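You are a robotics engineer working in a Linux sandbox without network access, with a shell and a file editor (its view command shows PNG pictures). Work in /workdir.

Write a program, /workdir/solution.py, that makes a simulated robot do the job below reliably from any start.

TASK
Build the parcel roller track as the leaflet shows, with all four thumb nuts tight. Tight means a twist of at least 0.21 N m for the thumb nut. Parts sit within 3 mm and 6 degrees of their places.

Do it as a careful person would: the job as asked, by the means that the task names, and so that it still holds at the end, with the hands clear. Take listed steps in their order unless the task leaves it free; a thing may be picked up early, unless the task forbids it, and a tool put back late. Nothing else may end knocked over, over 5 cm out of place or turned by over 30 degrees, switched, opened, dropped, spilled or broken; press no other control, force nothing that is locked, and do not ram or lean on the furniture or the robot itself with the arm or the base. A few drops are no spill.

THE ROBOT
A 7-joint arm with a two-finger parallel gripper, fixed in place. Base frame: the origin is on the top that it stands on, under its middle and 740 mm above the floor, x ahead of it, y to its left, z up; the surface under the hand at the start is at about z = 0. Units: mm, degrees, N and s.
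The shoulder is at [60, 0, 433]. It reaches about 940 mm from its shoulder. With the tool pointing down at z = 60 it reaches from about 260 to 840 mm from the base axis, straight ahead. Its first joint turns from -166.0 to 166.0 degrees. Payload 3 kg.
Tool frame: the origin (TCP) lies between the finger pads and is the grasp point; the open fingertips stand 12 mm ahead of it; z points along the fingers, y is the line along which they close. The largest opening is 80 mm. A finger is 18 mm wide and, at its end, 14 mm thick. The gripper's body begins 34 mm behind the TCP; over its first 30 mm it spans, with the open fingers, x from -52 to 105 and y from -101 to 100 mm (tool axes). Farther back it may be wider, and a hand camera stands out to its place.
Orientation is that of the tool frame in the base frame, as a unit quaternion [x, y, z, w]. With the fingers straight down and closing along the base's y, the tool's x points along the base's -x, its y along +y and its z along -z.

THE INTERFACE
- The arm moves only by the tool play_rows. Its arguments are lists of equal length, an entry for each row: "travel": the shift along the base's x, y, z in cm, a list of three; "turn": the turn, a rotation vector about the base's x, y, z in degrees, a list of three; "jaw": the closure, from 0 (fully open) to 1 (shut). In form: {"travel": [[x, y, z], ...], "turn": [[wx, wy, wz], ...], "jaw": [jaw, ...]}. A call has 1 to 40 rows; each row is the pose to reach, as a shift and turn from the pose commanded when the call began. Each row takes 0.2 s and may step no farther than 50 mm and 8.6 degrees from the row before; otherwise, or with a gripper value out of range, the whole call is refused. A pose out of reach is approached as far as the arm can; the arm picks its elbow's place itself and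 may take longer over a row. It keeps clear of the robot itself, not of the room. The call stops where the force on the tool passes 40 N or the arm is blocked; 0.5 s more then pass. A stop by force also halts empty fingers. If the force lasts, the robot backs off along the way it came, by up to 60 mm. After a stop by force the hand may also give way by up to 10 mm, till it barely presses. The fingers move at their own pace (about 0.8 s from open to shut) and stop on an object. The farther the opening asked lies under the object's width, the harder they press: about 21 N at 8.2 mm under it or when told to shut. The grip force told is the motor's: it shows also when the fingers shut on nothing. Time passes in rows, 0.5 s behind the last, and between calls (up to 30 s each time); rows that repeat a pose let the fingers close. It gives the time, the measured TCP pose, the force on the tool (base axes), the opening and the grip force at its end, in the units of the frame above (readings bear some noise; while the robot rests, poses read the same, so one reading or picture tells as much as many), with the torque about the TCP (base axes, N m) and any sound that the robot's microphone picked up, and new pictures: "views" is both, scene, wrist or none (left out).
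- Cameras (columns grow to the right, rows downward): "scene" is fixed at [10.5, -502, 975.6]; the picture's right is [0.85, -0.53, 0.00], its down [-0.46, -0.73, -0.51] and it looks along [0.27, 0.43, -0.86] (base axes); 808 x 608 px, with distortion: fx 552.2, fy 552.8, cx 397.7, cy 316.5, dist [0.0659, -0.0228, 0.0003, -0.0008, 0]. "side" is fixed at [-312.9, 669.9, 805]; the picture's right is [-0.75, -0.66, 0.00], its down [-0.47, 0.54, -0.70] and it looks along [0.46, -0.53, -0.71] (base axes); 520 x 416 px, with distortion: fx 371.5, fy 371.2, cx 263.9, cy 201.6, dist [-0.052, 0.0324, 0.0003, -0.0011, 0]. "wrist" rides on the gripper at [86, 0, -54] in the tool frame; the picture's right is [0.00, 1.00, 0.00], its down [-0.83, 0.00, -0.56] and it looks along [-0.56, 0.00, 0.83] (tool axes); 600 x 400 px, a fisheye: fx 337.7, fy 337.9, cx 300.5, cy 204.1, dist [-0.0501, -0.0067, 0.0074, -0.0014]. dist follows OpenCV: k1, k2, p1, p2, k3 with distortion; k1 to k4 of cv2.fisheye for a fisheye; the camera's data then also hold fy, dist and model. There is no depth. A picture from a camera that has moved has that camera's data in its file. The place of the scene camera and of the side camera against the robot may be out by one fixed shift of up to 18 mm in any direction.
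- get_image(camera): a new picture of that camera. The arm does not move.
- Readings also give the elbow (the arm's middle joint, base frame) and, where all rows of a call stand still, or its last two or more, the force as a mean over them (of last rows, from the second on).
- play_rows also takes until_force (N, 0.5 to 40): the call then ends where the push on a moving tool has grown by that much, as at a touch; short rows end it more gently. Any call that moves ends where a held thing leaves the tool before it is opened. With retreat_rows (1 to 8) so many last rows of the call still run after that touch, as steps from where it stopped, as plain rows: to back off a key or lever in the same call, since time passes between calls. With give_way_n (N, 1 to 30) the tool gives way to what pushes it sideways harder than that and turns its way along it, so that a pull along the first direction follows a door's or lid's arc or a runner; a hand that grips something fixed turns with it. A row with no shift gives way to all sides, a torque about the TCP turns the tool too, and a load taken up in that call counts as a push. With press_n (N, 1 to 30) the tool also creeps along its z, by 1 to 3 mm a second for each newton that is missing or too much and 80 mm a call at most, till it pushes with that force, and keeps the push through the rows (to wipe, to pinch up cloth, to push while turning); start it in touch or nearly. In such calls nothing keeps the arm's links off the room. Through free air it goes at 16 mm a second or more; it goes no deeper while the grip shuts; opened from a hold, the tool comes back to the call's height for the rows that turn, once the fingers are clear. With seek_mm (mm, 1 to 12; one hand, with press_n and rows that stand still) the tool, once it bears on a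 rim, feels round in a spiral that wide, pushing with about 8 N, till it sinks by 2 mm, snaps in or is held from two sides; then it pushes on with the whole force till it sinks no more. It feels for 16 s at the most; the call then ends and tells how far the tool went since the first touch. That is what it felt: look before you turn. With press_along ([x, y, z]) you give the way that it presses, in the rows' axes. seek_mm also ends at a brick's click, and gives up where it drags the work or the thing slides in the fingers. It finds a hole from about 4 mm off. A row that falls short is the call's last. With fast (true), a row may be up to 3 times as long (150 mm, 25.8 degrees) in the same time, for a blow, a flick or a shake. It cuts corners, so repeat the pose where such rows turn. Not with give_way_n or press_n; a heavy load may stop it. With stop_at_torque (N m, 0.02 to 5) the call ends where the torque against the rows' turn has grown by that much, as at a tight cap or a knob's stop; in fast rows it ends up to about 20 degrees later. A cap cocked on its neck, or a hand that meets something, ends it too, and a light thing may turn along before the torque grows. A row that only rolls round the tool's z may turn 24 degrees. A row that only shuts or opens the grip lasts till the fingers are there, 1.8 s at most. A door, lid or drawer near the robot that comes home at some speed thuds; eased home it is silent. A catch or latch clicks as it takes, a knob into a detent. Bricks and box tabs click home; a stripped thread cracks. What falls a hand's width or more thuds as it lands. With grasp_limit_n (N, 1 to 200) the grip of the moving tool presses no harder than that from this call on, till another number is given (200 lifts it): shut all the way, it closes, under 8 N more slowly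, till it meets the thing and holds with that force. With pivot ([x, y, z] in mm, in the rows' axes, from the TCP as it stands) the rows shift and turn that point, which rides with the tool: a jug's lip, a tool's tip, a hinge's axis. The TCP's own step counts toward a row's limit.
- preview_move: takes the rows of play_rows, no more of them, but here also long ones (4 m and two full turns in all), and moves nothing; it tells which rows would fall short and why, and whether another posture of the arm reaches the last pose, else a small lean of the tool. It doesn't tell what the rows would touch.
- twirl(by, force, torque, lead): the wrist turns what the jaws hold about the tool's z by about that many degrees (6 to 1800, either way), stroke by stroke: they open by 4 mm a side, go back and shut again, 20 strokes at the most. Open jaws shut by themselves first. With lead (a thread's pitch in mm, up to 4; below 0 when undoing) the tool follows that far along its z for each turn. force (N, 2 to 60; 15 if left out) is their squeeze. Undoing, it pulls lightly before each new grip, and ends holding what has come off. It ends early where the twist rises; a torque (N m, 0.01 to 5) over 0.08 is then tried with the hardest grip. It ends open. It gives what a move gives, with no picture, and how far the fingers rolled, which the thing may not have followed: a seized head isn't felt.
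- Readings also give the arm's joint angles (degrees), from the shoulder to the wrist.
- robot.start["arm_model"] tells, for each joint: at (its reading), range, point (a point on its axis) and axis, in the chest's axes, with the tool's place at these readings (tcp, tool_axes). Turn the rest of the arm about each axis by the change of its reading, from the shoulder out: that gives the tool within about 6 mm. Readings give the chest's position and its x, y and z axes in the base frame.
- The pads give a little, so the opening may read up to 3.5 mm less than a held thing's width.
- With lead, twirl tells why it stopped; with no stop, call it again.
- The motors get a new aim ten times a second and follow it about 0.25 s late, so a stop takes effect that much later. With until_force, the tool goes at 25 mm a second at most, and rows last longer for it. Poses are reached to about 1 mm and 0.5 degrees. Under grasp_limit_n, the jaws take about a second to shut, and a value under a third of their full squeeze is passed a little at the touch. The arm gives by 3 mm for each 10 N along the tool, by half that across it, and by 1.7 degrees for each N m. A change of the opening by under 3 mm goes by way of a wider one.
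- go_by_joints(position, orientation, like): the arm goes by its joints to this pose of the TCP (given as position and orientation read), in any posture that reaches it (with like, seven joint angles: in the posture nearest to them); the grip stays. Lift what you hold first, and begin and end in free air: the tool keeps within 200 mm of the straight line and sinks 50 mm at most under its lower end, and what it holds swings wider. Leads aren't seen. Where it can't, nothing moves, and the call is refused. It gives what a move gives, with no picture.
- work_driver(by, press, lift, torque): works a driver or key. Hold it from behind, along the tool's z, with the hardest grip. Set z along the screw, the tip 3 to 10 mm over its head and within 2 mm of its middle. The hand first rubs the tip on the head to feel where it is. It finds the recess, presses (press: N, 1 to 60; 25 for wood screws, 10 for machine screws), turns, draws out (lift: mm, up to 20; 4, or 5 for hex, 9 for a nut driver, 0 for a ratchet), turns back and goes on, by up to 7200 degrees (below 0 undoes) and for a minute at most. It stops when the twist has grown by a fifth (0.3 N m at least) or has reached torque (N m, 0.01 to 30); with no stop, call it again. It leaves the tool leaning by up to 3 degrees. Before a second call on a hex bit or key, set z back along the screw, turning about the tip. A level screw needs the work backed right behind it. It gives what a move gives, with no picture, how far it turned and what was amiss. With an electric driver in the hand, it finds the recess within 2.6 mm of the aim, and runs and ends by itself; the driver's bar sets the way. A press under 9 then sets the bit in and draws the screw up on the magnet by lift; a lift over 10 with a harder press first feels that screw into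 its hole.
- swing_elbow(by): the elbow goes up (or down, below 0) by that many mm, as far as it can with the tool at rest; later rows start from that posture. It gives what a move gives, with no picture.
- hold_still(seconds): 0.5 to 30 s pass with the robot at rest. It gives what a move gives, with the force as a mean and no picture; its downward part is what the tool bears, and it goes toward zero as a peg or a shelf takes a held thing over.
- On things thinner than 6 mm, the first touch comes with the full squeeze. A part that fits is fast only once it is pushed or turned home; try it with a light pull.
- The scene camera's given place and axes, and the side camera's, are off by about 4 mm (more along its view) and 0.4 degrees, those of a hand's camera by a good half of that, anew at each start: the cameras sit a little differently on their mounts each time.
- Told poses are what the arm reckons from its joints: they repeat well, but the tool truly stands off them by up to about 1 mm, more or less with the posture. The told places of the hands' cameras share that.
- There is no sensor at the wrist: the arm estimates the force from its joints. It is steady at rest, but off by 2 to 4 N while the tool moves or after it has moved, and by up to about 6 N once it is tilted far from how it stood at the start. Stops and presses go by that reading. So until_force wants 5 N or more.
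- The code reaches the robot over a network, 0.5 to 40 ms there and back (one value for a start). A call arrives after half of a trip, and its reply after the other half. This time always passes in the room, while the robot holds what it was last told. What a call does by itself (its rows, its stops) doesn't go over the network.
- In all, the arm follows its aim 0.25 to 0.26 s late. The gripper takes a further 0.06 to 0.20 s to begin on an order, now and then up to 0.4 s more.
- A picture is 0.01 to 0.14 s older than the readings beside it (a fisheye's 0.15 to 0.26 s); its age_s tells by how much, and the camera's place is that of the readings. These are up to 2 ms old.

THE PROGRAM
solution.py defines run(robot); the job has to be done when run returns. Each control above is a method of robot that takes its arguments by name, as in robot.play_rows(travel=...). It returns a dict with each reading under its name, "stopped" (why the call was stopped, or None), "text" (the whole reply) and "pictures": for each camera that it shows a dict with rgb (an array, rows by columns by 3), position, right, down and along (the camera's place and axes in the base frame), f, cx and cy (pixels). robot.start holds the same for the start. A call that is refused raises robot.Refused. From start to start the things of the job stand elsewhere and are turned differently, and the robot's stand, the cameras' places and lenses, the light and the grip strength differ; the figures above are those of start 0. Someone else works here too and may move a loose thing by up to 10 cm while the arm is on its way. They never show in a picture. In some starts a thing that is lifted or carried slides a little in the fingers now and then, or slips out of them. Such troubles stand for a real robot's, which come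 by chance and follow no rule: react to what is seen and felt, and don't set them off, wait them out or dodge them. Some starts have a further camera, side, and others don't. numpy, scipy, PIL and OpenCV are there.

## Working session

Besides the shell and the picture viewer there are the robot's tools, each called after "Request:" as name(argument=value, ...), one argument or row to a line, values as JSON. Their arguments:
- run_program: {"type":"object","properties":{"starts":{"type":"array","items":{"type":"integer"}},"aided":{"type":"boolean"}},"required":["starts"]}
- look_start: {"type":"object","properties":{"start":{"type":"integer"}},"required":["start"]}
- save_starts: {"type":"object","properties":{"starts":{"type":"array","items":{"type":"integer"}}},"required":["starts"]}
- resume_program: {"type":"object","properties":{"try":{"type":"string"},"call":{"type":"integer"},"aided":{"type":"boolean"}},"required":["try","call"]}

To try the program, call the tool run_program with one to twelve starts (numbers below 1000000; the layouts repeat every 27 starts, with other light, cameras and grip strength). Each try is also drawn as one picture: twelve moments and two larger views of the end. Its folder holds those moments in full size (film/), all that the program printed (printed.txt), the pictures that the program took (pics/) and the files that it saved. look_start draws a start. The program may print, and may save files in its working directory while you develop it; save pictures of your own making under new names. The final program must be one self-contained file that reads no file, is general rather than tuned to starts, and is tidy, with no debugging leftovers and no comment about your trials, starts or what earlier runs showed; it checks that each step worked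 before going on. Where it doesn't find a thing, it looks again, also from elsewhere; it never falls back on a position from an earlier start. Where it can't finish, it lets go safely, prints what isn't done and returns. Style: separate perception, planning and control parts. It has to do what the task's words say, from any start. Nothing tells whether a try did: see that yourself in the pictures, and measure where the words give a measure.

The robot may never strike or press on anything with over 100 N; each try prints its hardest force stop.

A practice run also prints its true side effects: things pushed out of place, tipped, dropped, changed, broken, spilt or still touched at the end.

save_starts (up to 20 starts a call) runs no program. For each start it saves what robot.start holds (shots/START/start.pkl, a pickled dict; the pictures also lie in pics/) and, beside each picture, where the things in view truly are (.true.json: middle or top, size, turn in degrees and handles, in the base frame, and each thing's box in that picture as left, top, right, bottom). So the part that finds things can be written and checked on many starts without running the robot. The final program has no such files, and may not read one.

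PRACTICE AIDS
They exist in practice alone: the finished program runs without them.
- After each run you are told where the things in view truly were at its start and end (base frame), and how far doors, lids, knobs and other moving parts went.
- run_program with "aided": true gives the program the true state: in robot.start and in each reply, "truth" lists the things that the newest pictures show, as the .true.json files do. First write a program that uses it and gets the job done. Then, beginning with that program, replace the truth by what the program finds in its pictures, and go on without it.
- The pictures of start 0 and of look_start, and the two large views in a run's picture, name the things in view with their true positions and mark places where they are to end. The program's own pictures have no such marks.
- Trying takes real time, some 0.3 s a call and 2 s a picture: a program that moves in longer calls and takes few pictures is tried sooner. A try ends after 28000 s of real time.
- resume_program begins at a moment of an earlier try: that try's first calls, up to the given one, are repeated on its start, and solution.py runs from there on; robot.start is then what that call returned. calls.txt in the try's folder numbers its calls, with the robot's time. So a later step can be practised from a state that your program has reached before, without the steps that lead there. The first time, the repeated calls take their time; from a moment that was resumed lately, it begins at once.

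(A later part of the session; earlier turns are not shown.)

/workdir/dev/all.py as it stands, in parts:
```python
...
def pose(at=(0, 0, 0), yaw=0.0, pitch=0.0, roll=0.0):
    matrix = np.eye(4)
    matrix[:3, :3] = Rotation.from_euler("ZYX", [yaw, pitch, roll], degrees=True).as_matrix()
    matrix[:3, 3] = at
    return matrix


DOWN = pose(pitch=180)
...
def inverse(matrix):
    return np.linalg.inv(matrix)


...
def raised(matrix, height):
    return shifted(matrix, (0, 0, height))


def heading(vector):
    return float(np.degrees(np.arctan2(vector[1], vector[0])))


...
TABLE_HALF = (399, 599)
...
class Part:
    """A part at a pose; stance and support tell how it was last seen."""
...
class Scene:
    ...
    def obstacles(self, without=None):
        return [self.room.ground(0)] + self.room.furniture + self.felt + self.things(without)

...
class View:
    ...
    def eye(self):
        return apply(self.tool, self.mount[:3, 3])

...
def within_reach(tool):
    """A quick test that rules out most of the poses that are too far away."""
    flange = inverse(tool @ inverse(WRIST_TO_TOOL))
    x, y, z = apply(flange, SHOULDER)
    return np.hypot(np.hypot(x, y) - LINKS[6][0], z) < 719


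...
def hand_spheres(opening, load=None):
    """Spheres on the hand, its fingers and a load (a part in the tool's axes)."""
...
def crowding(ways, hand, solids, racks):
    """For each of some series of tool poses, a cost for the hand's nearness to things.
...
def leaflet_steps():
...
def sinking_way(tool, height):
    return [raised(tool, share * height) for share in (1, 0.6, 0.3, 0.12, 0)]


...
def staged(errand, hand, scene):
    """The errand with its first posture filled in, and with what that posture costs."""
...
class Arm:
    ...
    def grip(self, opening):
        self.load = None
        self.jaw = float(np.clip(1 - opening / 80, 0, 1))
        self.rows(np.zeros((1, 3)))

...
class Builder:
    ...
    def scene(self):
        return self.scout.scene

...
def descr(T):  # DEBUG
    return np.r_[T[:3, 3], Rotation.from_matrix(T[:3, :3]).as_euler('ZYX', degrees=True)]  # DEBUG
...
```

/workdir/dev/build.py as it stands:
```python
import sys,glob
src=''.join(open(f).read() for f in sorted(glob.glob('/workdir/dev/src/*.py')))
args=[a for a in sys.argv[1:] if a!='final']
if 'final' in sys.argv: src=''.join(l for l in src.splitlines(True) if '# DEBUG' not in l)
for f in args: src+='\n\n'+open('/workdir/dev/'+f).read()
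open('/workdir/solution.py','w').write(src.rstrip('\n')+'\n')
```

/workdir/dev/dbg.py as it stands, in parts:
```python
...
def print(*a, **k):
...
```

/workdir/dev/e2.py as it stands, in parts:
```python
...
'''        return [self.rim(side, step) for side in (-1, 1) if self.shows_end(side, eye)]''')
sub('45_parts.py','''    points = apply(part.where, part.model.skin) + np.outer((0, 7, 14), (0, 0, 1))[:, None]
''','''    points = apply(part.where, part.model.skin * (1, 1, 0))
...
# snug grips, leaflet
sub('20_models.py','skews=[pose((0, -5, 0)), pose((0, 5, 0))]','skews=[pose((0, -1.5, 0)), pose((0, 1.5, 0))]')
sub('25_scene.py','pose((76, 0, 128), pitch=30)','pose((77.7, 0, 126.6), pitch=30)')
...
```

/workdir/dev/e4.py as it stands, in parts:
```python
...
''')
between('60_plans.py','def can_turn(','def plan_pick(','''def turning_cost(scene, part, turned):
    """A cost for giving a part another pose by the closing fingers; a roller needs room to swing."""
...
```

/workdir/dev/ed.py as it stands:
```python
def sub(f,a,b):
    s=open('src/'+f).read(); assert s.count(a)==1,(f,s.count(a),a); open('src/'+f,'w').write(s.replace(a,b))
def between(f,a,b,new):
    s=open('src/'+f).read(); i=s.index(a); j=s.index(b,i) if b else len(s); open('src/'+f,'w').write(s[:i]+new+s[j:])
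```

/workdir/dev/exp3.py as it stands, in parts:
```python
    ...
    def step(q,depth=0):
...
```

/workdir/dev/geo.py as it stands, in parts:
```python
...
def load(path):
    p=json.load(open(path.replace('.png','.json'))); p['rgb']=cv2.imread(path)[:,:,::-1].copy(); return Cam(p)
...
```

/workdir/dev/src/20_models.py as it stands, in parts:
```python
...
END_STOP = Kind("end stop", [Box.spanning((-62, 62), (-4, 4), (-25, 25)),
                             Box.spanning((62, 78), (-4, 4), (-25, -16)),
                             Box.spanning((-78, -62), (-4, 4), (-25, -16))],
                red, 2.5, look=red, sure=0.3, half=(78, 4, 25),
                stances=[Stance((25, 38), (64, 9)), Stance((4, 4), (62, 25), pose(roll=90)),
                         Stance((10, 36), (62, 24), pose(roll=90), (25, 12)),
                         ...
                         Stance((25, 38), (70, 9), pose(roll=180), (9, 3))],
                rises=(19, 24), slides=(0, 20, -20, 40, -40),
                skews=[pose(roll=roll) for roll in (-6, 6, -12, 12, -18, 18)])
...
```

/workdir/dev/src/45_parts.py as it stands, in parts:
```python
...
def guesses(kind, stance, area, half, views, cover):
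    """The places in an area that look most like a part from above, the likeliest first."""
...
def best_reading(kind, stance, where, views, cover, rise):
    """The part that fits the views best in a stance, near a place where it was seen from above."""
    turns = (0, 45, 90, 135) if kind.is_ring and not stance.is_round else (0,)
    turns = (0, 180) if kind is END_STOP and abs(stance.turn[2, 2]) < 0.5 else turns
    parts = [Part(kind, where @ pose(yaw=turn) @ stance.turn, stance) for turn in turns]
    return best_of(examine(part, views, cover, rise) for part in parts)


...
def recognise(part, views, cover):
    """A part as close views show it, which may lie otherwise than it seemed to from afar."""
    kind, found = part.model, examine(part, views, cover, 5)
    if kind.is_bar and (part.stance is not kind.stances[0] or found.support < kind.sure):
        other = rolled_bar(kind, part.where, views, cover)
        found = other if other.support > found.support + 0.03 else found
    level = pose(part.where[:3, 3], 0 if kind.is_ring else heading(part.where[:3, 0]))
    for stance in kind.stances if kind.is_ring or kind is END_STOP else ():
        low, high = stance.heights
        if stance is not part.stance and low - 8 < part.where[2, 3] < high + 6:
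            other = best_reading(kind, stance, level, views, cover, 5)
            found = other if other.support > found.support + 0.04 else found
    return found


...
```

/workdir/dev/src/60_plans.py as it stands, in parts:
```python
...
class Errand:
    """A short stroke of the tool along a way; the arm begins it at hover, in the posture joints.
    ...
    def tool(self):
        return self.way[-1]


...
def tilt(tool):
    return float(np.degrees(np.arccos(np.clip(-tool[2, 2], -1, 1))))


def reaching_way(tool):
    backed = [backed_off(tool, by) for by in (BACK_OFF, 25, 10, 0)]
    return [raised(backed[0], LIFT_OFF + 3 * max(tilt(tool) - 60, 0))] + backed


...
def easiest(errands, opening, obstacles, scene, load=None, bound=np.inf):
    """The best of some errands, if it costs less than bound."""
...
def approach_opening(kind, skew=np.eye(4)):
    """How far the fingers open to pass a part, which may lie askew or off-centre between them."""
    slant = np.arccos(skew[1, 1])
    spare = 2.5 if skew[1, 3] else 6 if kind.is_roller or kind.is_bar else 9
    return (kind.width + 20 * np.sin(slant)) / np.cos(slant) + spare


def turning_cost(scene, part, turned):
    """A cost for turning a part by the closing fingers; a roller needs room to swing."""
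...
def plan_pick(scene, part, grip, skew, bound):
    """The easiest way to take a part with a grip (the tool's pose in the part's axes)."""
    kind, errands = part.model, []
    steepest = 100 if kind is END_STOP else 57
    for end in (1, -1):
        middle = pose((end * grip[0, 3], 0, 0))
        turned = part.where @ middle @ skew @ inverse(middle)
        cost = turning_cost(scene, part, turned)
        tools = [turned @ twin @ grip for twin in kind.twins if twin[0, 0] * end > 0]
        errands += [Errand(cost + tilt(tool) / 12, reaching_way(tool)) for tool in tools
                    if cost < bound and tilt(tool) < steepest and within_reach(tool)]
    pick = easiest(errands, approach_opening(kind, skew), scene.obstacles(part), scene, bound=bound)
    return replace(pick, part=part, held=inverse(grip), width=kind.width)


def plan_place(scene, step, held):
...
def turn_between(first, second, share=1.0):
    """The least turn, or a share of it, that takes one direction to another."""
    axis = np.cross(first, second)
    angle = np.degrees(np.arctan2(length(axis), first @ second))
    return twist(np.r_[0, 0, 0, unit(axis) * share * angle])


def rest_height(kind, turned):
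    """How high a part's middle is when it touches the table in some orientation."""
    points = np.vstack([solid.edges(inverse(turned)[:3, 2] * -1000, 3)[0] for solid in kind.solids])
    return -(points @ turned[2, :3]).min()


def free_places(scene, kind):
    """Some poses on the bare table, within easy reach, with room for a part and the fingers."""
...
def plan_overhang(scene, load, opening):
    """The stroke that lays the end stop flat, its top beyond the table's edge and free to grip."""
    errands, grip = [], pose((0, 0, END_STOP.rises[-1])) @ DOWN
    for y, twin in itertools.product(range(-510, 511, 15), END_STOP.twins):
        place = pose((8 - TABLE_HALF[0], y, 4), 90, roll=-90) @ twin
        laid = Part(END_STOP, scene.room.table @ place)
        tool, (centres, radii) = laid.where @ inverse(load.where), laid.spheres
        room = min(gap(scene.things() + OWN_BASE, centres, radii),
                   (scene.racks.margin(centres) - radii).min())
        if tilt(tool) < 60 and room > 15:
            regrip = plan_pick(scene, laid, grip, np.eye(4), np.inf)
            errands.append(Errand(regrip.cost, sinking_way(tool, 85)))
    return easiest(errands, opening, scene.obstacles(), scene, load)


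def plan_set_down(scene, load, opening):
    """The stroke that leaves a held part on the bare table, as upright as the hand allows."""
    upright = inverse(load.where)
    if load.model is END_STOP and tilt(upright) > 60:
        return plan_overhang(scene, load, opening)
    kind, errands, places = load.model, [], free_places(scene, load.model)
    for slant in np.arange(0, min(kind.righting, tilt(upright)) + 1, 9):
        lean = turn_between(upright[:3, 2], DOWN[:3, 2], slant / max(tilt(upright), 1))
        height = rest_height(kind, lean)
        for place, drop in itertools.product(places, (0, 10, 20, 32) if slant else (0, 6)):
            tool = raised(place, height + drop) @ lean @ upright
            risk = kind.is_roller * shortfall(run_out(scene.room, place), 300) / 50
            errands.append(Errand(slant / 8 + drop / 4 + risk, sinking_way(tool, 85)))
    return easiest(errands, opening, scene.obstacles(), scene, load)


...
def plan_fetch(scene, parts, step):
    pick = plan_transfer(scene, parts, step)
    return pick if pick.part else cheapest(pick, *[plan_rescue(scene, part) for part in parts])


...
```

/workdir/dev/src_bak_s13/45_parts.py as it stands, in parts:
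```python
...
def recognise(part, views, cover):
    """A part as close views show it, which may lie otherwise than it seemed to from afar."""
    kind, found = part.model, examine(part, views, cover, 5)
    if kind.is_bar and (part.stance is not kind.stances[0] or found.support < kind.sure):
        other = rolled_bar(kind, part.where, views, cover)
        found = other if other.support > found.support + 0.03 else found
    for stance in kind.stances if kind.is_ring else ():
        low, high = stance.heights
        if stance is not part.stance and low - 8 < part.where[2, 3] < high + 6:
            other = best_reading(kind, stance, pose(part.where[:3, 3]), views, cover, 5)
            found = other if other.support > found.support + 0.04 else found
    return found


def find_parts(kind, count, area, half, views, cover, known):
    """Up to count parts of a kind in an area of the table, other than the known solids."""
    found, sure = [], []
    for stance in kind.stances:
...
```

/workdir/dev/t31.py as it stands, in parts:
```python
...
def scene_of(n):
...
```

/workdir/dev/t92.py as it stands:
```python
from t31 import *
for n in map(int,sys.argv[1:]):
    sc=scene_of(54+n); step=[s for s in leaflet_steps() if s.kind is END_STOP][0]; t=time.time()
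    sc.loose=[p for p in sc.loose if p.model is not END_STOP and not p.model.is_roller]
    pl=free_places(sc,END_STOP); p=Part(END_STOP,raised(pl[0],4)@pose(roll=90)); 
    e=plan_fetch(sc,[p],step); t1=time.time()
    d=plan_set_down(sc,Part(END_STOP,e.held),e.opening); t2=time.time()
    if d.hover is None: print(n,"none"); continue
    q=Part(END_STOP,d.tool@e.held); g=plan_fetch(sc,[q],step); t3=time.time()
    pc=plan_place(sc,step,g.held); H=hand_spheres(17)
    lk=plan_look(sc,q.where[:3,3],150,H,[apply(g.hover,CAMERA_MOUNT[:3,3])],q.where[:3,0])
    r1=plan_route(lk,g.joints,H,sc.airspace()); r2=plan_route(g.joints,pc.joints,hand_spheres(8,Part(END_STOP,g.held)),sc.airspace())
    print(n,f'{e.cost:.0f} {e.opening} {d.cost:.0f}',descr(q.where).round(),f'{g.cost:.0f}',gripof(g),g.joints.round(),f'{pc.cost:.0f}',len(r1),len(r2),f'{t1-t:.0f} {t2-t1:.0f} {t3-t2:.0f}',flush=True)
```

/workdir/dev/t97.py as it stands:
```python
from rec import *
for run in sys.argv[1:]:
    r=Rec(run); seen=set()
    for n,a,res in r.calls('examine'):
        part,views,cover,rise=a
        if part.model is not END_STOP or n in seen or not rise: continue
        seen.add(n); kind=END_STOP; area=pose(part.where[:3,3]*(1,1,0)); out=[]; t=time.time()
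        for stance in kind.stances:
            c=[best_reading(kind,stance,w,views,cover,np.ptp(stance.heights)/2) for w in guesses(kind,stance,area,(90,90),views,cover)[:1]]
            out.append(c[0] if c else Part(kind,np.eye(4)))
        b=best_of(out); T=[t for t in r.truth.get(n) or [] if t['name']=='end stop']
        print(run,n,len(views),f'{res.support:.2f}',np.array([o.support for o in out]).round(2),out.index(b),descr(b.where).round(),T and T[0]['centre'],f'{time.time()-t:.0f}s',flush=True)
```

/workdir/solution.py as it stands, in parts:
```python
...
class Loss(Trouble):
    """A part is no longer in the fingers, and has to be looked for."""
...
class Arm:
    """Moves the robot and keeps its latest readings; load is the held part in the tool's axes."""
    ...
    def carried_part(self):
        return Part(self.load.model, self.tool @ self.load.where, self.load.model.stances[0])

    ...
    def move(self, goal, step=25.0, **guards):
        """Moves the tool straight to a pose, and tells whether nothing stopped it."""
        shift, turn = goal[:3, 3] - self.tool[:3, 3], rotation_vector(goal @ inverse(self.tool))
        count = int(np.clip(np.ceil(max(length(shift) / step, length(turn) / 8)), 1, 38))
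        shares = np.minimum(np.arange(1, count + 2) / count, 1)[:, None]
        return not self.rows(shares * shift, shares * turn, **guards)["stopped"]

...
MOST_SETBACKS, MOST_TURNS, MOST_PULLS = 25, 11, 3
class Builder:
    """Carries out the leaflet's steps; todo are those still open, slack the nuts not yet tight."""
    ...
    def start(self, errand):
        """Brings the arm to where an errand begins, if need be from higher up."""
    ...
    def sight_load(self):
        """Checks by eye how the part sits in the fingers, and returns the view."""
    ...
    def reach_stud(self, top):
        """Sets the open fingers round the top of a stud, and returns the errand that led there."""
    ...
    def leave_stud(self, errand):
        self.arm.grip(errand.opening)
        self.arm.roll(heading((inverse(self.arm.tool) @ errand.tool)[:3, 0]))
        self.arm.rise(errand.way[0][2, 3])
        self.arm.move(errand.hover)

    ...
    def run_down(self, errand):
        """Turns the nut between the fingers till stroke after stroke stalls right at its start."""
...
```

```bash
cd /workdir/dev; export OMP_NUM_THREADS=1; sed -i '1a import sys' t97.py; (python3 t97.py 045_start74 045_start59 043_start89 043_start90 042_start110 > t97a.log 2>&1 &); python3 t97.py 045_start66 045_start71 042_start113 042_start95 042_start132 043_start104; sleep 10; cat t97a.log
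```

```text
045_start66 41 1 0.46 [0.46 0.   0.   0.   0.46] 4 [ 336.  785.   29. -180.    0. -171.] [335.0, 790.0, 33.0] 4s
045_start66 46 2 0.38 [0.38 0.08 0.   0.   0.31] 0 [ 336.  790.   31. -180.    0.    0.] [335.0, 790.0, 33.0] 5s
045_start66 62 1 0.49 [0.49 0.22 0.   0.08 0.57] 4 [ 214.  793.   23.  130.    0. -179.] [215.0, 793.0, 25.0] 5s
045_start66 65 2 0.45 [0.45 0.11 0.22 0.   0.58] 4 [ 215.  793.   24.  130.    0. -179.] [215.0, 793.0, 25.0] 6s
045_start66 103 1 0.28 [0.   0.22 0.   0.44 0.28] 3 [306. 233.  51.   4.  -0. 111.] [292.0, 244.0, 25.0] 3s
045_start66 106 2 0.44 [0.2  0.14 0.36 0.34 0.16] 2 [ 290.  203.   15. -175.    2.   83.] [292.0, 244.0, 25.0] 4s
045_start66 110 1 0.35 [0.24 0.   0.   0.38 0.26] 3 [273. 138.  58. -86.  -1. 103.] [292.0, 244.0, 25.0] 3s
045_start66 115 2 0.34 [0.26 0.   0.22 0.24 0.36] 4 [ 288.  250.   22.    3.    0. -174.] [292.0, 244.0, 25.0] 4s
045_start66 121 1 0.31 [0.31 0.29 0.59 0.45 0.27] 2 [ 292.  246.   47. -170.    8.   38.] [292.0, 244.0, 25.0] 3s
045_start66 124 2 0.41 [0.19 0.   0.2  0.32 0.13] 3 [282. 226.  45.   3.   0. 110.] [292.0, 244.0, 25.0] 4s
045_start66 128 1 0.36 [0.35 0.   0.46 0.   0.29] 2 [293. 176.  16.   4.  -9.  89.] [292.0, 244.0, 25.0] 3s
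045_start66 131 2 0.45 [0.28 0.   0.14 0.18 0.5 ] 4 [292. 244.  23.   4.  -0. 170.] [292.0, 244.0, 25.0] 4s
045_start66 135 1 0.63 [0.36 0.24 0.27 0.37 0.29] 3 [267. 218.  55.   4.   1.  99.] [292.0, 244.0, 25.0] 3s
045_start66 138 2 0.57 [0.18 0.14 0.14 0.27 0.07] 3 [300. 222.  52.   4.   0. 101.] [292.0, 244.0, 25.0] 5s
045_start66 169 1 0.33 [0.1  0.   0.41 0.33 0.39] 2 [ 313.  187.   19. -176.   10.   70.] [305.0, 207.0, 46.0] 3s
045_start66 172 2 0.23 [0.25 0.   0.27 0.18 0.29] 4 [288. 205.  37.   3.  -2. 178.] [305.0, 207.0, 46.0] 4s
045_start71 41 1 0.34 [0.34 0.25 0.32 0.   0.37] 4 [ 285.  637.   31. -179.    1. -175.] [285.0, 640.0, 33.0] 4s
045_start71 44 2 0.40 [0.4  0.22 0.25 0.   0.32] 0 [285. 640.  32.  -0.  -0.  -0.] [285.0, 640.0, 33.0] 5s
045_start71 63 1 0.50 [0.14 0.34 0.5  0.2  0.34] 2 [ 179.  600.    7. -177.    1.   80.] [179.0, 600.0, 9.0] 5s
045_start71 68 2 0.47 [0.1  0.34 0.44 0.14 0.09] 2 [ 179.  600.    8. -177.   -0.   80.] [179.0, 600.0, 9.0] 5s
045_start71 84 1 0.50 [0.13 0.34 0.5  0.21 0.25] 2 [ 179.  600.    7. -177.    1.   80.] [179.0, 600.0, 9.0] 5s
045_start71 89 2 0.46 [0.1  0.34 0.46 0.16 0.11] 2 [ 179.  600.    7. -177.    1.   80.] [179.0, 600.0, 9.0] 5s
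045_start71 103 1 0.55 [0.11 0.24 0.37 0.31 0.23] 2 [ 174.  596.   24. -176.   -4.   77.] [179.0, 600.0, 9.0] 5s
045_start71 106 2 0.51 [0.12 0.27 0.5  0.19 0.09] 2 [ 178.  600.    7. -177.    1.   81.] [179.0, 600.0, 9.0] 7s
045_start71 138 1 0.50 [0.12 0.36 0.33 0.15 0.22] 1 [-145. -314.    4.  -90.   -0.   90.] [-145.0, -314.0, 4.0] 5s
045_start71 143 2 0.45 [0.2  0.34 0.22 0.19 0.21] 1 [-145. -314.    4.  -90.    0.   90.] [-145.0, -314.0, 4.0] 7s
045_start71 166 1 0.46 [0.   0.36 0.28 0.2  0.  ] 1 [404.  79.   4.  92.  -0.  90.] [405.0, 81.0, 4.0] 4s
045_start71 170 1 0.45 [0.   0.36 0.24 0.11 0.25] 1 [404.  80.   4.  92.   0.  90.] [405.0, 81.0, 4.0] 4s
045_start71 174 1 0.45 [0.   0.35 0.27 0.16 0.  ] 1 [404.  81.   4.  92.   0.  90.] [405.0, 81.0, 4.0] 4s
045_start71 178 1 0.45 [0.   0.36 0.26 0.2  0.  ] 1 [404.  80.   4.  92.   0.  90.] [405.0, 81.0, 4.0] 4s
045_start71 182 1 0.47 [0.   0.37 0.22 0.26 0.  ] 1 [404.  79.   4.  92.   0.  90.] [405.0, 81.0, 4.0] 4s
045_start71 186 1 0.44 [0.   0.36 0.27 0.22 0.25] 1 [404.  79.   4.  92.  -0.  90.] [405.0, 81.0, 4.0] 4s
042_start113 266 1 0.42 [0.42 0.2  0.28 0.   0.4 ] 0 [285. 739.  31.   0.   0.  -0.] [285.0, 740.0, 33.0] 4s
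042_start113 269 2 0.47 [0.47 0.23 0.22 0.   0.34] 0 [284. 740.  32.   0.  -0.  -0.] [285.0, 740.0, 33.0] 5s
042_start95 233 1 0.43 [0.43 0.21 0.34 0.   0.41] 0 [336. 739.  31.   0.  -0.  -0.] [335.0, 740.0, 33.0] 4s
042_start95 236 2 0.47 [0.47 0.15 0.29 0.16 0.39] 0 [335. 740.  32.  -0.  -0.  -0.] [335.0, 740.0, 33.0] 4s
042_start132 270 1 0.44 [0.44 0.   0.   0.   0.46] 4 [ 336.  784.   22.  179.   -6. -171.] [335.0, 790.0, 33.0] 4s
042_start132 273 2 0.39 [0.39 0.1  0.   0.   0.35] 0 [335. 790.  32. 180.  -0.   0.] [335.0, 790.0, 33.0] 5s
043_start104 250 1 0.41 [0.41 0.23 0.23 0.   0.39] 0 [285. 740.  30.   0.   0.  -0.] [285.0, 740.0, 33.0] 4s
043_start104 255 2 0.43 [0.43 0.23 0.19 0.   0.37] 0 [ 285.  740.   32. -180.   -0.    0.] [285.0, 740.0, 33.0] 5s
045_start74 41 1 0.44 [0.44 0.22 0.23 0.   0.44] 0 [725. 251.  30. 135.   0.   0.] [725.0, 251.0, 33.0] 4s
045_start74 44 2 0.48 [0.48 0.11 0.2  0.   0.37] 0 [724. 251.  32. 135.   0.  -0.] [725.0, 251.0, 33.0] 5s
045_start74 64 1 0.59 [0.17 0.45 0.36 0.26 0.37] 1 [372. 316.   4.  18.  -0.  90.] [373.0, 318.0, 4.0] 4s
045_start74 67 2 0.52 [0.11 0.43 0.3  0.23 0.08] 1 [372. 316.   4.  18.   0.  90.] [373.0, 318.0, 4.0] 7s
045_start74 90 1 0.60 [0.07 0.45 0.37 0.31 0.09] 1 [ 211.  348.    4. -135.   -0.   90.] [212.0, 349.0, 4.0] 4s
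045_start74 95 2 0.44 [0.05 0.41 0.26 0.19 0.09] 1 [ 211.  349.    4. -135.   -0.   90.] [212.0, 349.0, 4.0] 7s
045_start74 111 1 0.48 [0.17 0.35 0.3  0.32 0.09] 1 [ 222.  338.    4. -135.    0.   90.] [222.0, 339.0, 4.0] 5s
045_start74 114 2 0.53 [0.15 0.39 0.29 0.16 0.1 ] 1 [ 221.  338.    4. -135.   -0.   90.] [222.0, 339.0, 4.0] 6s
045_start74 135 1 0.60 [0.08 0.44 0.37 0.33 0.06] 1 [ 213.  347.    4. -136.   -0.   90.] [213.0, 348.0, 4.0] 4s
045_start74 140 2 0.43 [0.08 0.34 0.19 0.2  0.19] 1 [ 213.  347.    4. -136.    0.   90.] [213.0, 348.0, 4.0] 8s
045_start74 147 1 0.60 [0.06 0.44 0.37 0.32 0.07] 1 [ 212.  347.    4. -136.   -0.   90.] [213.0, 348.0, 4.0] 4s
045_start74 152 2 0.41 [0.09 0.28 0.33 0.18 0.11] 2 [212. 348.   6.  43.   2.  92.] [213.0, 348.0, 4.0] 7s
045_start74 159 1 0.59 [0.06 0.44 0.36 0.33 0.33] 1 [ 213.  347.    4. -136.   -0.   90.] [213.0, 348.0, 4.0] 4s
045_start74 164 2 0.42 [0.07 0.33 0.23 0.18 0.18] 1 [ 212.  347.    4. -136.    0.   90.] [213.0, 348.0, 4.0] 7s
045_start74 171 1 0.59 [0.06 0.44 0.36 0.32 0.28] 1 [ 212.  348.    4. -136.   -0.   90.] [213.0, 348.0, 4.0] 4s
045_start74 176 2 0.41 [0.09 0.3  0.34 0.18 0.19] 2 [212. 348.   6.  43.   2.  91.] [213.0, 348.0, 4.0] 7s
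045_start74 183 1 0.59 [0.09 0.44 0.37 0.33 0.36] 1 [ 213.  348.    4. -136.   -0.   90.] [213.0, 348.0, 4.0] 4s
045_start74 188 2 0.42 [0.08 0.3  0.21 0.17 0.22] 1 [ 213.  348.    4. -136.   -0.   90.] [213.0, 348.0, 4.0] 8s
045_start74 195 1 0.59 [0.07 0.44 0.35 0.33 0.35] 1 [ 213.  347.    4. -136.   -0.   90.] [213.0, 348.0, 4.0] 4s
045_start74 200 2 0.41 [0.08 0.32 0.19 0.16 0.15] 1 [ 213.  347.    4. -136.    0.   90.] [213.0, 348.0, 4.0] 8s
045_start74 207 1 0.59 [0.06 0.44 0.36 0.32 0.36] 1 [ 212.  347.    4. -136.   -0.   90.] [213.0, 348.0, 4.0] 4s
045_start74 212 2 0.40 [0.09 0.29 0.41 0.18 0.18] 2 [ 213.  349.    6. -136.    0.   88.] [213.0, 348.0, 4.0] 7s
045_start59 43 1 0.40 [0.4  0.2  0.2  0.   0.37] 0 [284. 739.  30.   0.   0.  -0.] [285.0, 740.0, 33.0] 4s
045_start59 48 2 0.42 [0.42 0.17 0.15 0.   0.33] 0 [ 285.  740.   31. -180.   -0.    0.] [285.0, 740.0, 33.0] 5s
045_start59 102 1 0.31 [0.12 0.5  0.32 0.25 0.13] 1 [ 448. -235.    4. -179.    0.   90.] [447.0, -235.0, 4.0] 4s
045_start59 105 2 0.29 [0.11 0.49 0.31 0.14 0.09] 1 [ 448. -235.    4. -179.    0.   90.] [447.0, -235.0, 4.0] 6s
045_start59 109 1 0.31 [0.   0.45 0.31 0.24 0.24] 1 [ 447. -235.    4. -179.   -0.   90.] [447.0, -235.0, 4.0] 4s
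045_start59 112 2 0.00 [0.1  0.47 0.3  0.23 0.12] 1 [ 447. -235.    4. -179.   -0.   90.] [447.0, -235.0, 4.0] 6s
045_start59 116 1 0.56 [0.11 0.44 0.36 0.3  0.29] 1 [ 448. -234.    4. -179.    0.   90.] [447.0, -235.0, 4.0] 5s
045_start59 119 2 0.52 [0.13 0.44 0.26 0.19 0.11] 1 [ 448. -235.    4. -179.    0.   90.] [447.0, -235.0, 4.0] 6s
045_start59 142 1 0.56 [0.15 0.49 0.42 0.29 0.33] 1 [-146. -216.    4.  -89.   -0.   90.] [-146.0, -216.0, 4.0] 4s
045_start59 147 2 0.40 [0.1  0.43 0.2  0.17 0.22] 1 [-146. -216.    4.  -89.   -0.   90.] [-146.0, -216.0, 4.0] 7s
045_start59 153 1 0.60 [0.17 0.48 0.35 0.39 0.39] 1 [-146. -216.    4.  -89.    0.   90.] [-146.0, -216.0, 4.0] 4s
```

```bash
cd /workdir/dev; export OMP_NUM_THREADS=1; python3 - <<'E'
from ed import *
sub('20_models.py','rises=(19, 24), slides','rises=(19, 21, 24), slides')
sub('45_parts.py','''    level = pose(part.where[:3, 3], 0 if kind.is_ring else heading(part.where[:3, 0]))
    for stance in kind.stances if kind.is_ring or kind is END_STOP else ():
        low, high = stance.heights
        if stance is not part.stance and low - 8 < part.where[2, 3] < high + 6:
            other = best_reading(kind, stance, level, views, cover, 5)
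            found = other if other.support > found.support + 0.04 else found
''','''    for stance in kind.stances if kind.is_ring else ():
        low, high = stance.heights
        if stance is not part.stance and low - 8 < part.where[2, 3] < high + 6:
            other = best_reading(kind, stance, pose(part.where[:3, 3]), views, cover, 5)
            found = other if other.support > found.support + 0.04 else found
    for stance in kind.stances if kind is END_STOP else ():
        area = pose(part.where[:3, 3] * (1, 1, 0))
        for where in guesses(kind, stance, area, (90, 90), views, cover)[:1]:
            other = best_reading(kind, stance, where, views, cover, np.ptp(stance.heights) / 2)
            found = other if other.support > found.support + 0.08 else found
''')
between('60_plans.py','''    kind, errands = part.model, []
    steepest''','''    return replace(pick, part=part, held=inverse(grip)''','''    kind, errands = part.model, []
    is_flat = kind is END_STOP and abs(part.where[2, 2]) < 0.1
    least, most = (86, 94) if is_flat else (0, 57)
    for end in (1, -1):
        middle = pose((end * grip[0, 3], 0, 0))
        turned = part.where @ middle @ skew @ inverse(middle)
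        cost = turning_cost(scene, part, turned)
        tools = [turned @ twin @ grip for twin in kind.twins if twin[0, 0] * end > 0]
        errands += [Errand(cost + tilt(tool) / 12, reaching_way(tool)) for tool in tools
                    if cost < bound and least <= tilt(tool) < most and within_reach(tool)]
    opening = approach_opening(kind, skew) + 12 * is_flat
    pick = easiest(errands, opening, scene.obstacles(part), scene, bound=bound)
''')
sub('60_plans.py','''    """The easiest way to take a part with a grip (the tool's pose in the part's axes)."""''','''    """The easiest way to take a part with a grip (the tool's pose in the part's axes).

    The hand comes from above, but from the side for an end stop that juts over the table's edge.
    """''')
sub('60_plans.py','pose((0, 0, END_STOP.rises[-1])) @ DOWN','pose((0, 0, END_STOP.rises[1])) @ DOWN')
sub('60_plans.py','pose((8 - TABLE_HALF[0], y, 4)','pose((5 - TABLE_HALF[0], y, 4)')
between('60_plans.py','''def plan_set_down(''','''        for place, drop in itertools.product(places''','''def plan_set_down(scene, load, opening):
    """The stroke that leaves a held part on the bare table, as upright as the hand allows.

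    An end stop can be stood up only from the table's edge; upside down, it is first tipped over.
    """
    kind, rest, righting = load.model, np.eye(4), load.model.righting
    if kind is END_STOP and tilt(inverse(load.where)) > 135:
        rest, righting = pose(roll=90), 72
    elif kind is END_STOP and tilt(inverse(load.where)) > 60:
        return plan_overhang(scene, load, opening)
    errands, places, upright = [], free_places(scene, kind), rest @ inverse(load.where)
    for slant in np.arange(0, min(righting, tilt(upright)) + 1, 9):
        lean = turn_between(upright[:3, 2], DOWN[:3, 2], slant / max(tilt(upright), 1))
        height = rest_height(kind, lean @ rest)
''')
E
python3 build.py dbg.py; cat >> t92.py <<'E'
    p=Part(END_STOP,raised(pl[0],25)@pose(roll=180)); e=plan_fetch(sc,[p],step); d=plan_set_down(sc,Part(END_STOP,e.held),e.opening); print('   inverted',round(e.cost),e.opening,round(d.cost),descr(d.tool@e.held).round())
E
(python3 t92.py 0 5 12 13 > t92a.log &) ; python3 t92.py 18 23 24 16; sleep 3; cat t92a.log; sed -n 60,140p t27b.py | head -5; cat t27b.py | head -30
```

```text
18 17 59.0 16 [-100. -266.    4.  -90.   -0.   90.] 17 s-0r21p0t90k0 [-149.   56.   -2.  105.   32.  107.  -82.] 4 2 2 1 1 0
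0 17 59.0 14 [-100. -350.    4.  -90.    0.   90.] 17 s-0r21p0t90k0 [-145.   60.    2.   95.   38.  109.  -74.] 4 2 3 1 1 0
from rec import *
import sys
R=pickle.load(open('rooms2.pkl','rb'))
STOCK={GUIDE_RAIL:2,KEEPER_BAR:2,BRAKE_ROLLER:2,STEEL_ROLLER:5,END_STOP:1,THUMB_NUT:4,SPACER:4}
for arg in sys.argv[1:]:
    if arg.isdigit():
        n=int(arg); _,vs=survey(n); sc=Scene(Room(*R[n][:2]),R[n][2],None)
    else:
        r=Rec(arg); n=int(arg.split('start')[1]); vs=next(r.calls('find_parts'))[1][4]; s=r.dec(r.states[min(k for k in r.states if k)])[0]; sc=Scene(s.room,s.frame,None)
    tp=true_parts(n%27); t=time.time(); out=[]; S=Scout(None); S.scene=sc
    for k,c in STOCK.items():
        ps=S.find(k,c,sc.room.table,TABLE_HALF,vs); sc.loose+=ps; o=[]
        for p in ps:
            d=min([length(p.where[:3,3]-q.where[:3,3]) for q in tp if q.model is k]+[99])
            o.append(f'{p.support*100:.0f}'+(f'*{d:.0f}' if 4<d<40 else '?' if d>=40 and not k.is_ring else '')+('' if p.stance is k.stances[0] else f'S{k.stances.index(p.stance)}'))
        out.append(','.join(o)+(' MISSING' if len(ps)<c else ''))
    print(arg,' | '.join(out),round(time.time()-t),flush=True)Traceback (most recent call last):
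  File "/workdir/dev/t92.py", line 14, in <module>
    p=Part(END_STOP,raised(pl[0],25)@pose(roll=180)); e=plan_fetch(sc,[p],step); d=plan_set_down(sc,Part(END_STOP,e.held),e.opening); print('   inverted',round(e.cost),e.opening,round(d.cost),descr(d.tool@e.held).round())
                                                                                                                                                                                  ~~~~~^^^^^^^^
OverflowError: cannot convert float infinity to integer
Traceback (most recent call last):
  File "/workdir/dev/t92.py", line 14, in <module>
    p=Part(END_STOP,raised(pl[0],25)@pose(roll=180)); e=plan_fetch(sc,[p],step); d=plan_set_down(sc,Part(END_STOP,e.held),e.opening); print('   inverted',round(e.cost),e.opening,round(d.cost),descr(d.tool@e.held).round())
                                                                                                                                                                                  ~~~~~^^^^^^^^
OverflowError: cannot convert float infinity to integer
```

```bash
cd /workdir/dev; export OMP_NUM_THREADS=1; cat > t98.py <<'E'
from t31 import *
sc=scene_of(54); step=[s for s in leaflet_steps() if s.kind is END_STOP][0]
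sc.loose=[p for p in sc.loose if p.model is not END_STOP and not p.model.is_roller]
pl=free_places(sc,END_STOP)
p=Part(END_STOP,raised(pl[0],25)@pose(roll=180)); e=plan_fetch(sc,[p],step); print(e.cost,e.held,e.opening)
up=pose(roll=90)@inverse(e.held); print(tilt(up))
for slant in (54,63,72):
    lean=turn_between(up[:3,2],DOWN[:3,2],slant/90); h=rest_height(END_STOP,lean@pose(roll=90)); t=raised(pl[0],h)@lean@up; print(h,descr(t),tilt(t),crowding([sinking_way(t,85)],hand_spheres(17),sc.obstacles(),sc.racks), staged(Errand(0,sinking_way(t,85)),hand_spheres(17,Part(END_STOP,e.held)),sc).cost)
d=plan_set_down(sc,Part(END_STOP,e.held),e.opening); print(d.cost)
E
python3 t98.py
```

```text
26.94930883495964 [[ -0.57   0.    -0.82 -22.12]
 [ -0.    -1.    -0.     0.  ]
 [ -0.82   0.     0.57  15.49]
 [  0.     0.     0.     1.  ]] 17.00000000000002
90.00000000000001
54.31480776705746 [  47.84  495.21   66.84  125.      0.   -144.  ] 36.00000000000001 [0.] 2.1693503961831326
59.04586745700079 [  46.14  494.02   72.84  125.      0.   -153.  ] 27.00000000000004 [0.] 3.0976188835942065
62.55733732594287 [  44.3   492.73   77.29  125.      0.   -162.  ] 18.00000000000003 [0.] 2.8635481674177257
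inf
```

```bash
cd /workdir/dev; export OMP_NUM_THREADS=1; python3 - <<'E'
from ed import *
sub('60_plans.py','''    if kind is END_STOP and tilt(inverse(load.where)) > 135:
        rest, righting = pose(roll=90), 72
    elif kind is END_STOP and tilt(inverse(load.where)) > 60:
        return plan_overhang(scene, load, opening)
''','''    if kind is END_STOP and abs(load.where[1, 2]) > 0.7:
        return plan_overhang(scene, load, opening)
    if kind is END_STOP and load.where[2, 2] > 0:
        rest, righting = pose(roll=90), 72
''')
E
python3 build.py dbg.py; (python3 t92.py 0 5 12 13 > t92a.log &) ; python3 t92.py 18 23 24 16; sleep 3; cat t92a.log; (python3 t27b.py $(seq 54 66) > t27a.log &); python3 t27b.py $(seq 67 80); sleep 5; cat t27a.log
```

```text
18 17 59.0 16 [-100. -266.    4.  -90.   -0.   90.] 17 s-0r21p0t90k0 [-149.   56.   -2.  105.   32.  107.  -82.] 4 2 2 1 1 0
   inverted 27 17.00000000000002 6 [-55. 368.  41.  84. -29. 113.]
23 17 59.0 20 [-152. -200.    4.  -90.   -0.   90.] 16 s-0r21p0t90k0 [-145.   59.  -15.  100.   30.  115.  -90.] 4 2 2 1 2 0
   inverted 27 17.00000000000002 6 [ -8. 465.  48.  50. -35. 120.]
24 17 59.0 18 [-100.  360.    4.  -90.   -0.   90.] 17 s-0r21p0t90k0 [ 98.  87.  57.  88. -78. 147.  96.] 1 2 2 1 1 1
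   inverted 27 17.00000000000002 5 [-55. 456.  41.  84. -29. 113.]
16 17 59.0 18 [-99. 355.   4. -90.  -0.  90.] 20 s-0r21p0t90k0 [103.  79.  49.  90. -71. 140. -86.] 4 3 3 1 1 1
   inverted 27 17.00000000000002 6 [-54. 430.  41.  84. -29. 113.]
0 17 59.0 14 [-100. -350.    4.  -90.    0.   90.] 17 s-0r21p0t90k0 [-145.   60.    2.   95.   38.  109.  -74.] 4 2 3 1 1 0
   inverted 27 17.00000000000002 6 [ 53. 472.  48.  20. -35. 120.]
5 17 59.0 20 [-149. -201.    4.  -90.    0.   90.] 17 s-0r21p0t90k0 [-145.   59.  -15.  100.   30.  115.  -90.] 4 2 2 1 2 0
   inverted 28 17.00000000000002 6 [ -9. 465.  48. -50.  35. 120.]
12 17 59.0 18 [-100.  360.    4.  -90.   -0.   90.] 19 s-0r21p0t90k0 [101.  82.  52.  89. -74. 143.  94.] 4 2 2 1 1 1
   inverted 28 17.00000000000002 6 [ 17. 468.  48. -50.  35. 120.]
13 17 59.0 14 [ 194.  335.    4. -135.    0.   90.] 16 s-0r21p0t90k0 [  98.   58.    1.  101.  -39.  108. -102.] 4 2 2 1 1 0
67 72,64 | 69,68 | 58,54 | 62,61,60,60,53 | 47 | 75,75,72,71 | 61,61,60,56 21
68 64,52 | 66,63 | 46,44 | 44,42,42,40*8,40*5 | 38 | 62,60,57,56 | 58S3,54S3,46,43 41
69 69,63 | 66,65 | 48*6,44 | 56,55,55,53,52 | 51 | 72,71,69,67 | 62,58,58,58 20
70 63,60 | 67,64 | 51,45 | 55,54,54,52,52 | 43 | 68,68,64,64 | 60,55,54,53 20
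71 52,52 | 64,59 | 43,43 | 45,44*5,44,43*4,42 | 37 | 63,62,60,58 | 54,51,48,46 20
72 74,61 | 68,67 | 54,48 | 57,55,54,54,52 | 49 | 73,71,69,69 | 66,58,53,53 20
73 55,51 | 59,57 | 46,44 | 48,45,45,44,40 | 36 | 62,60,60,60 | 51,49,45,43 21
74 65,56 | 57,55 | 50,46 | 58,56*4,55,52*4,49 | 44*5 | 66,65,64,64 | 56,54,52,52 19
75 64,62 | 64,63 | 53,51 | 57,57,55,53,51*4 | 45 | 73,73,59,58 | 64,59,58,53 21
76 52,51 | 60,55 | 44,41 | 48,47,45,45*5,40 | 39 | 59,58,57,55 | 51*4,48,47,47 20
77 66,57 | 75,73 | 51,44 | 64,61,59,54,44*7 | 47 | 70,68,68,63 | 67*4,60,57,44S1 23
78 72,63 | 65,64 | 48,45 | 55,54,53,53,50 | 43 | 68,67,67,51S1 | 69,65,60,60 42
79 64,53 | 60,60 | 43,40 | 54,53,53,51,47 | 46 | 68,67,66,64 | 67,64,63,54 20
80 56,56S1 | 60,58 | 48,44 | 48,48,48,47,40 | 38 | 68,67,66,59 | 53,52,52,52 25
54 63,59 | 65,64 | 42,42 | 50,49,47,45,40*5 | 39 | 70,68,66,66 | 62,53,51,46 21
55 70,68 | 65,63 | 43,42 | 57,54,54,52,48*6 | 51 | 74,72,70,68 | 68,62,59,57 20
56 54,53 | 54,50 | 50*5,48 | 50,48,47,45,44 | 45*5 | 65,61,61,58 | 63,51,49,46 22
57 61,57 | 61,58 | 56,49 | 56,52,51,51,46 | 40 | 73,72,71,70 | 66,59,59,55 20
58 63,59 | 68,64 | 50,42 | 52,52,52,51,50 | 49 | 68,67,67,66 | 65,55,55,51 20
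59 66,59 | 76,73 | 53,52 | 57,56,55,52,52 | 42 | 75,73,72,67 | 62,60,54,54 20
60 61,58*7 | 60*9,58*9 | 51*4,42 | 55,51,51,51,51 | 48 | 71,70,70,69 | 59,59,58,56 21
61 62,59 | 63,59 | 45,44 | 56,54,53,53,48 | 48 | 71,70,66,66 | 65,60,55,54 21
62 64,57 | 64,64 | 43,42 | 58,56,55,50,48 | 42 | 71,69,66,61 | 60,57,56,53 21
63 63,63 | 63,59 | 51,50 | 53,50,48,47,47*6 | 45 | 70,69,68,66 | 59,56,56,54 21
64 63,59 | 59,57 | 51,43 | 56,51,49,48,47 | 44 | 68,64,64,61 | 63,61,59,54 21
65 55,53 | 61,59 | 49,46 | 49,46,43,43,39*9 | 36 | 63,62,61,57 | 60,59,48,46 21
66 69,66 | 65,65 | 53,53 | 56,53,51,49,46*4 | 47 | 72,71,70,69 | 61,57,54,50 20
```

```bash
cd /workdir/dev; export OMP_NUM_THREADS=1; cat > exp.py <<'E'
def _tighten(self, step):
    global MOST_TURNS
    errand = self.reach_stud(self.scene.frame @ step.seat); MOST_TURNS = errand.stroke * 2 / 360
    self.run_down(errand); self.leave_stud(errand); self.slack.remove(step)


Builder.tighten = _tighten
_adv3 = Builder.advance


def _advance3(self):
    if self.scene and self.todo and self.todo[0].kind is END_STOP and not self.arm.load:
        self._tries = getattr(self, "_tries", 0) + 1
        if self._tries > 6:
            print("## skipping end stop"); self.todo.pop(0); _SETBACKS.clear()
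    _adv3(self)


Builder.advance = _advance3
E
cat > drop.py <<'E'
_deliver = Builder.deliver


def _deliver2(self, step):
    if step.kind is END_STOP and not hasattr(self, "_dropped"):
        self._dropped = 1
        e = plan_set_down(self.scene, self.arm.load, 17); self.start(e); self.arm.move(e.tool @ pose((0, 0, -70), roll=25))
        print("## test: letting go", self.arm.tool[:3, 3])
        lost = self.arm.carried_part(); self.arm.grip(40)
        raise Loss(lost, "was let go for the test")
    if step.kind is END_STOP:
        self.sight_load()
        sw = Arm.swing
        def swing(arm, joints):
            sw(arm, joints); self.sight_load()
        Arm.swing = swing
        try:
            return _deliver(self, step)
        finally:
            Arm.swing = sw
    return _deliver(self, step)


Builder.deliver = _deliver2
E
python3 build.py dbg.py exp.py drop.py; python3 -c "import ast;ast.parse(open('../solution.py').read())"
```

```text
(no output)
```

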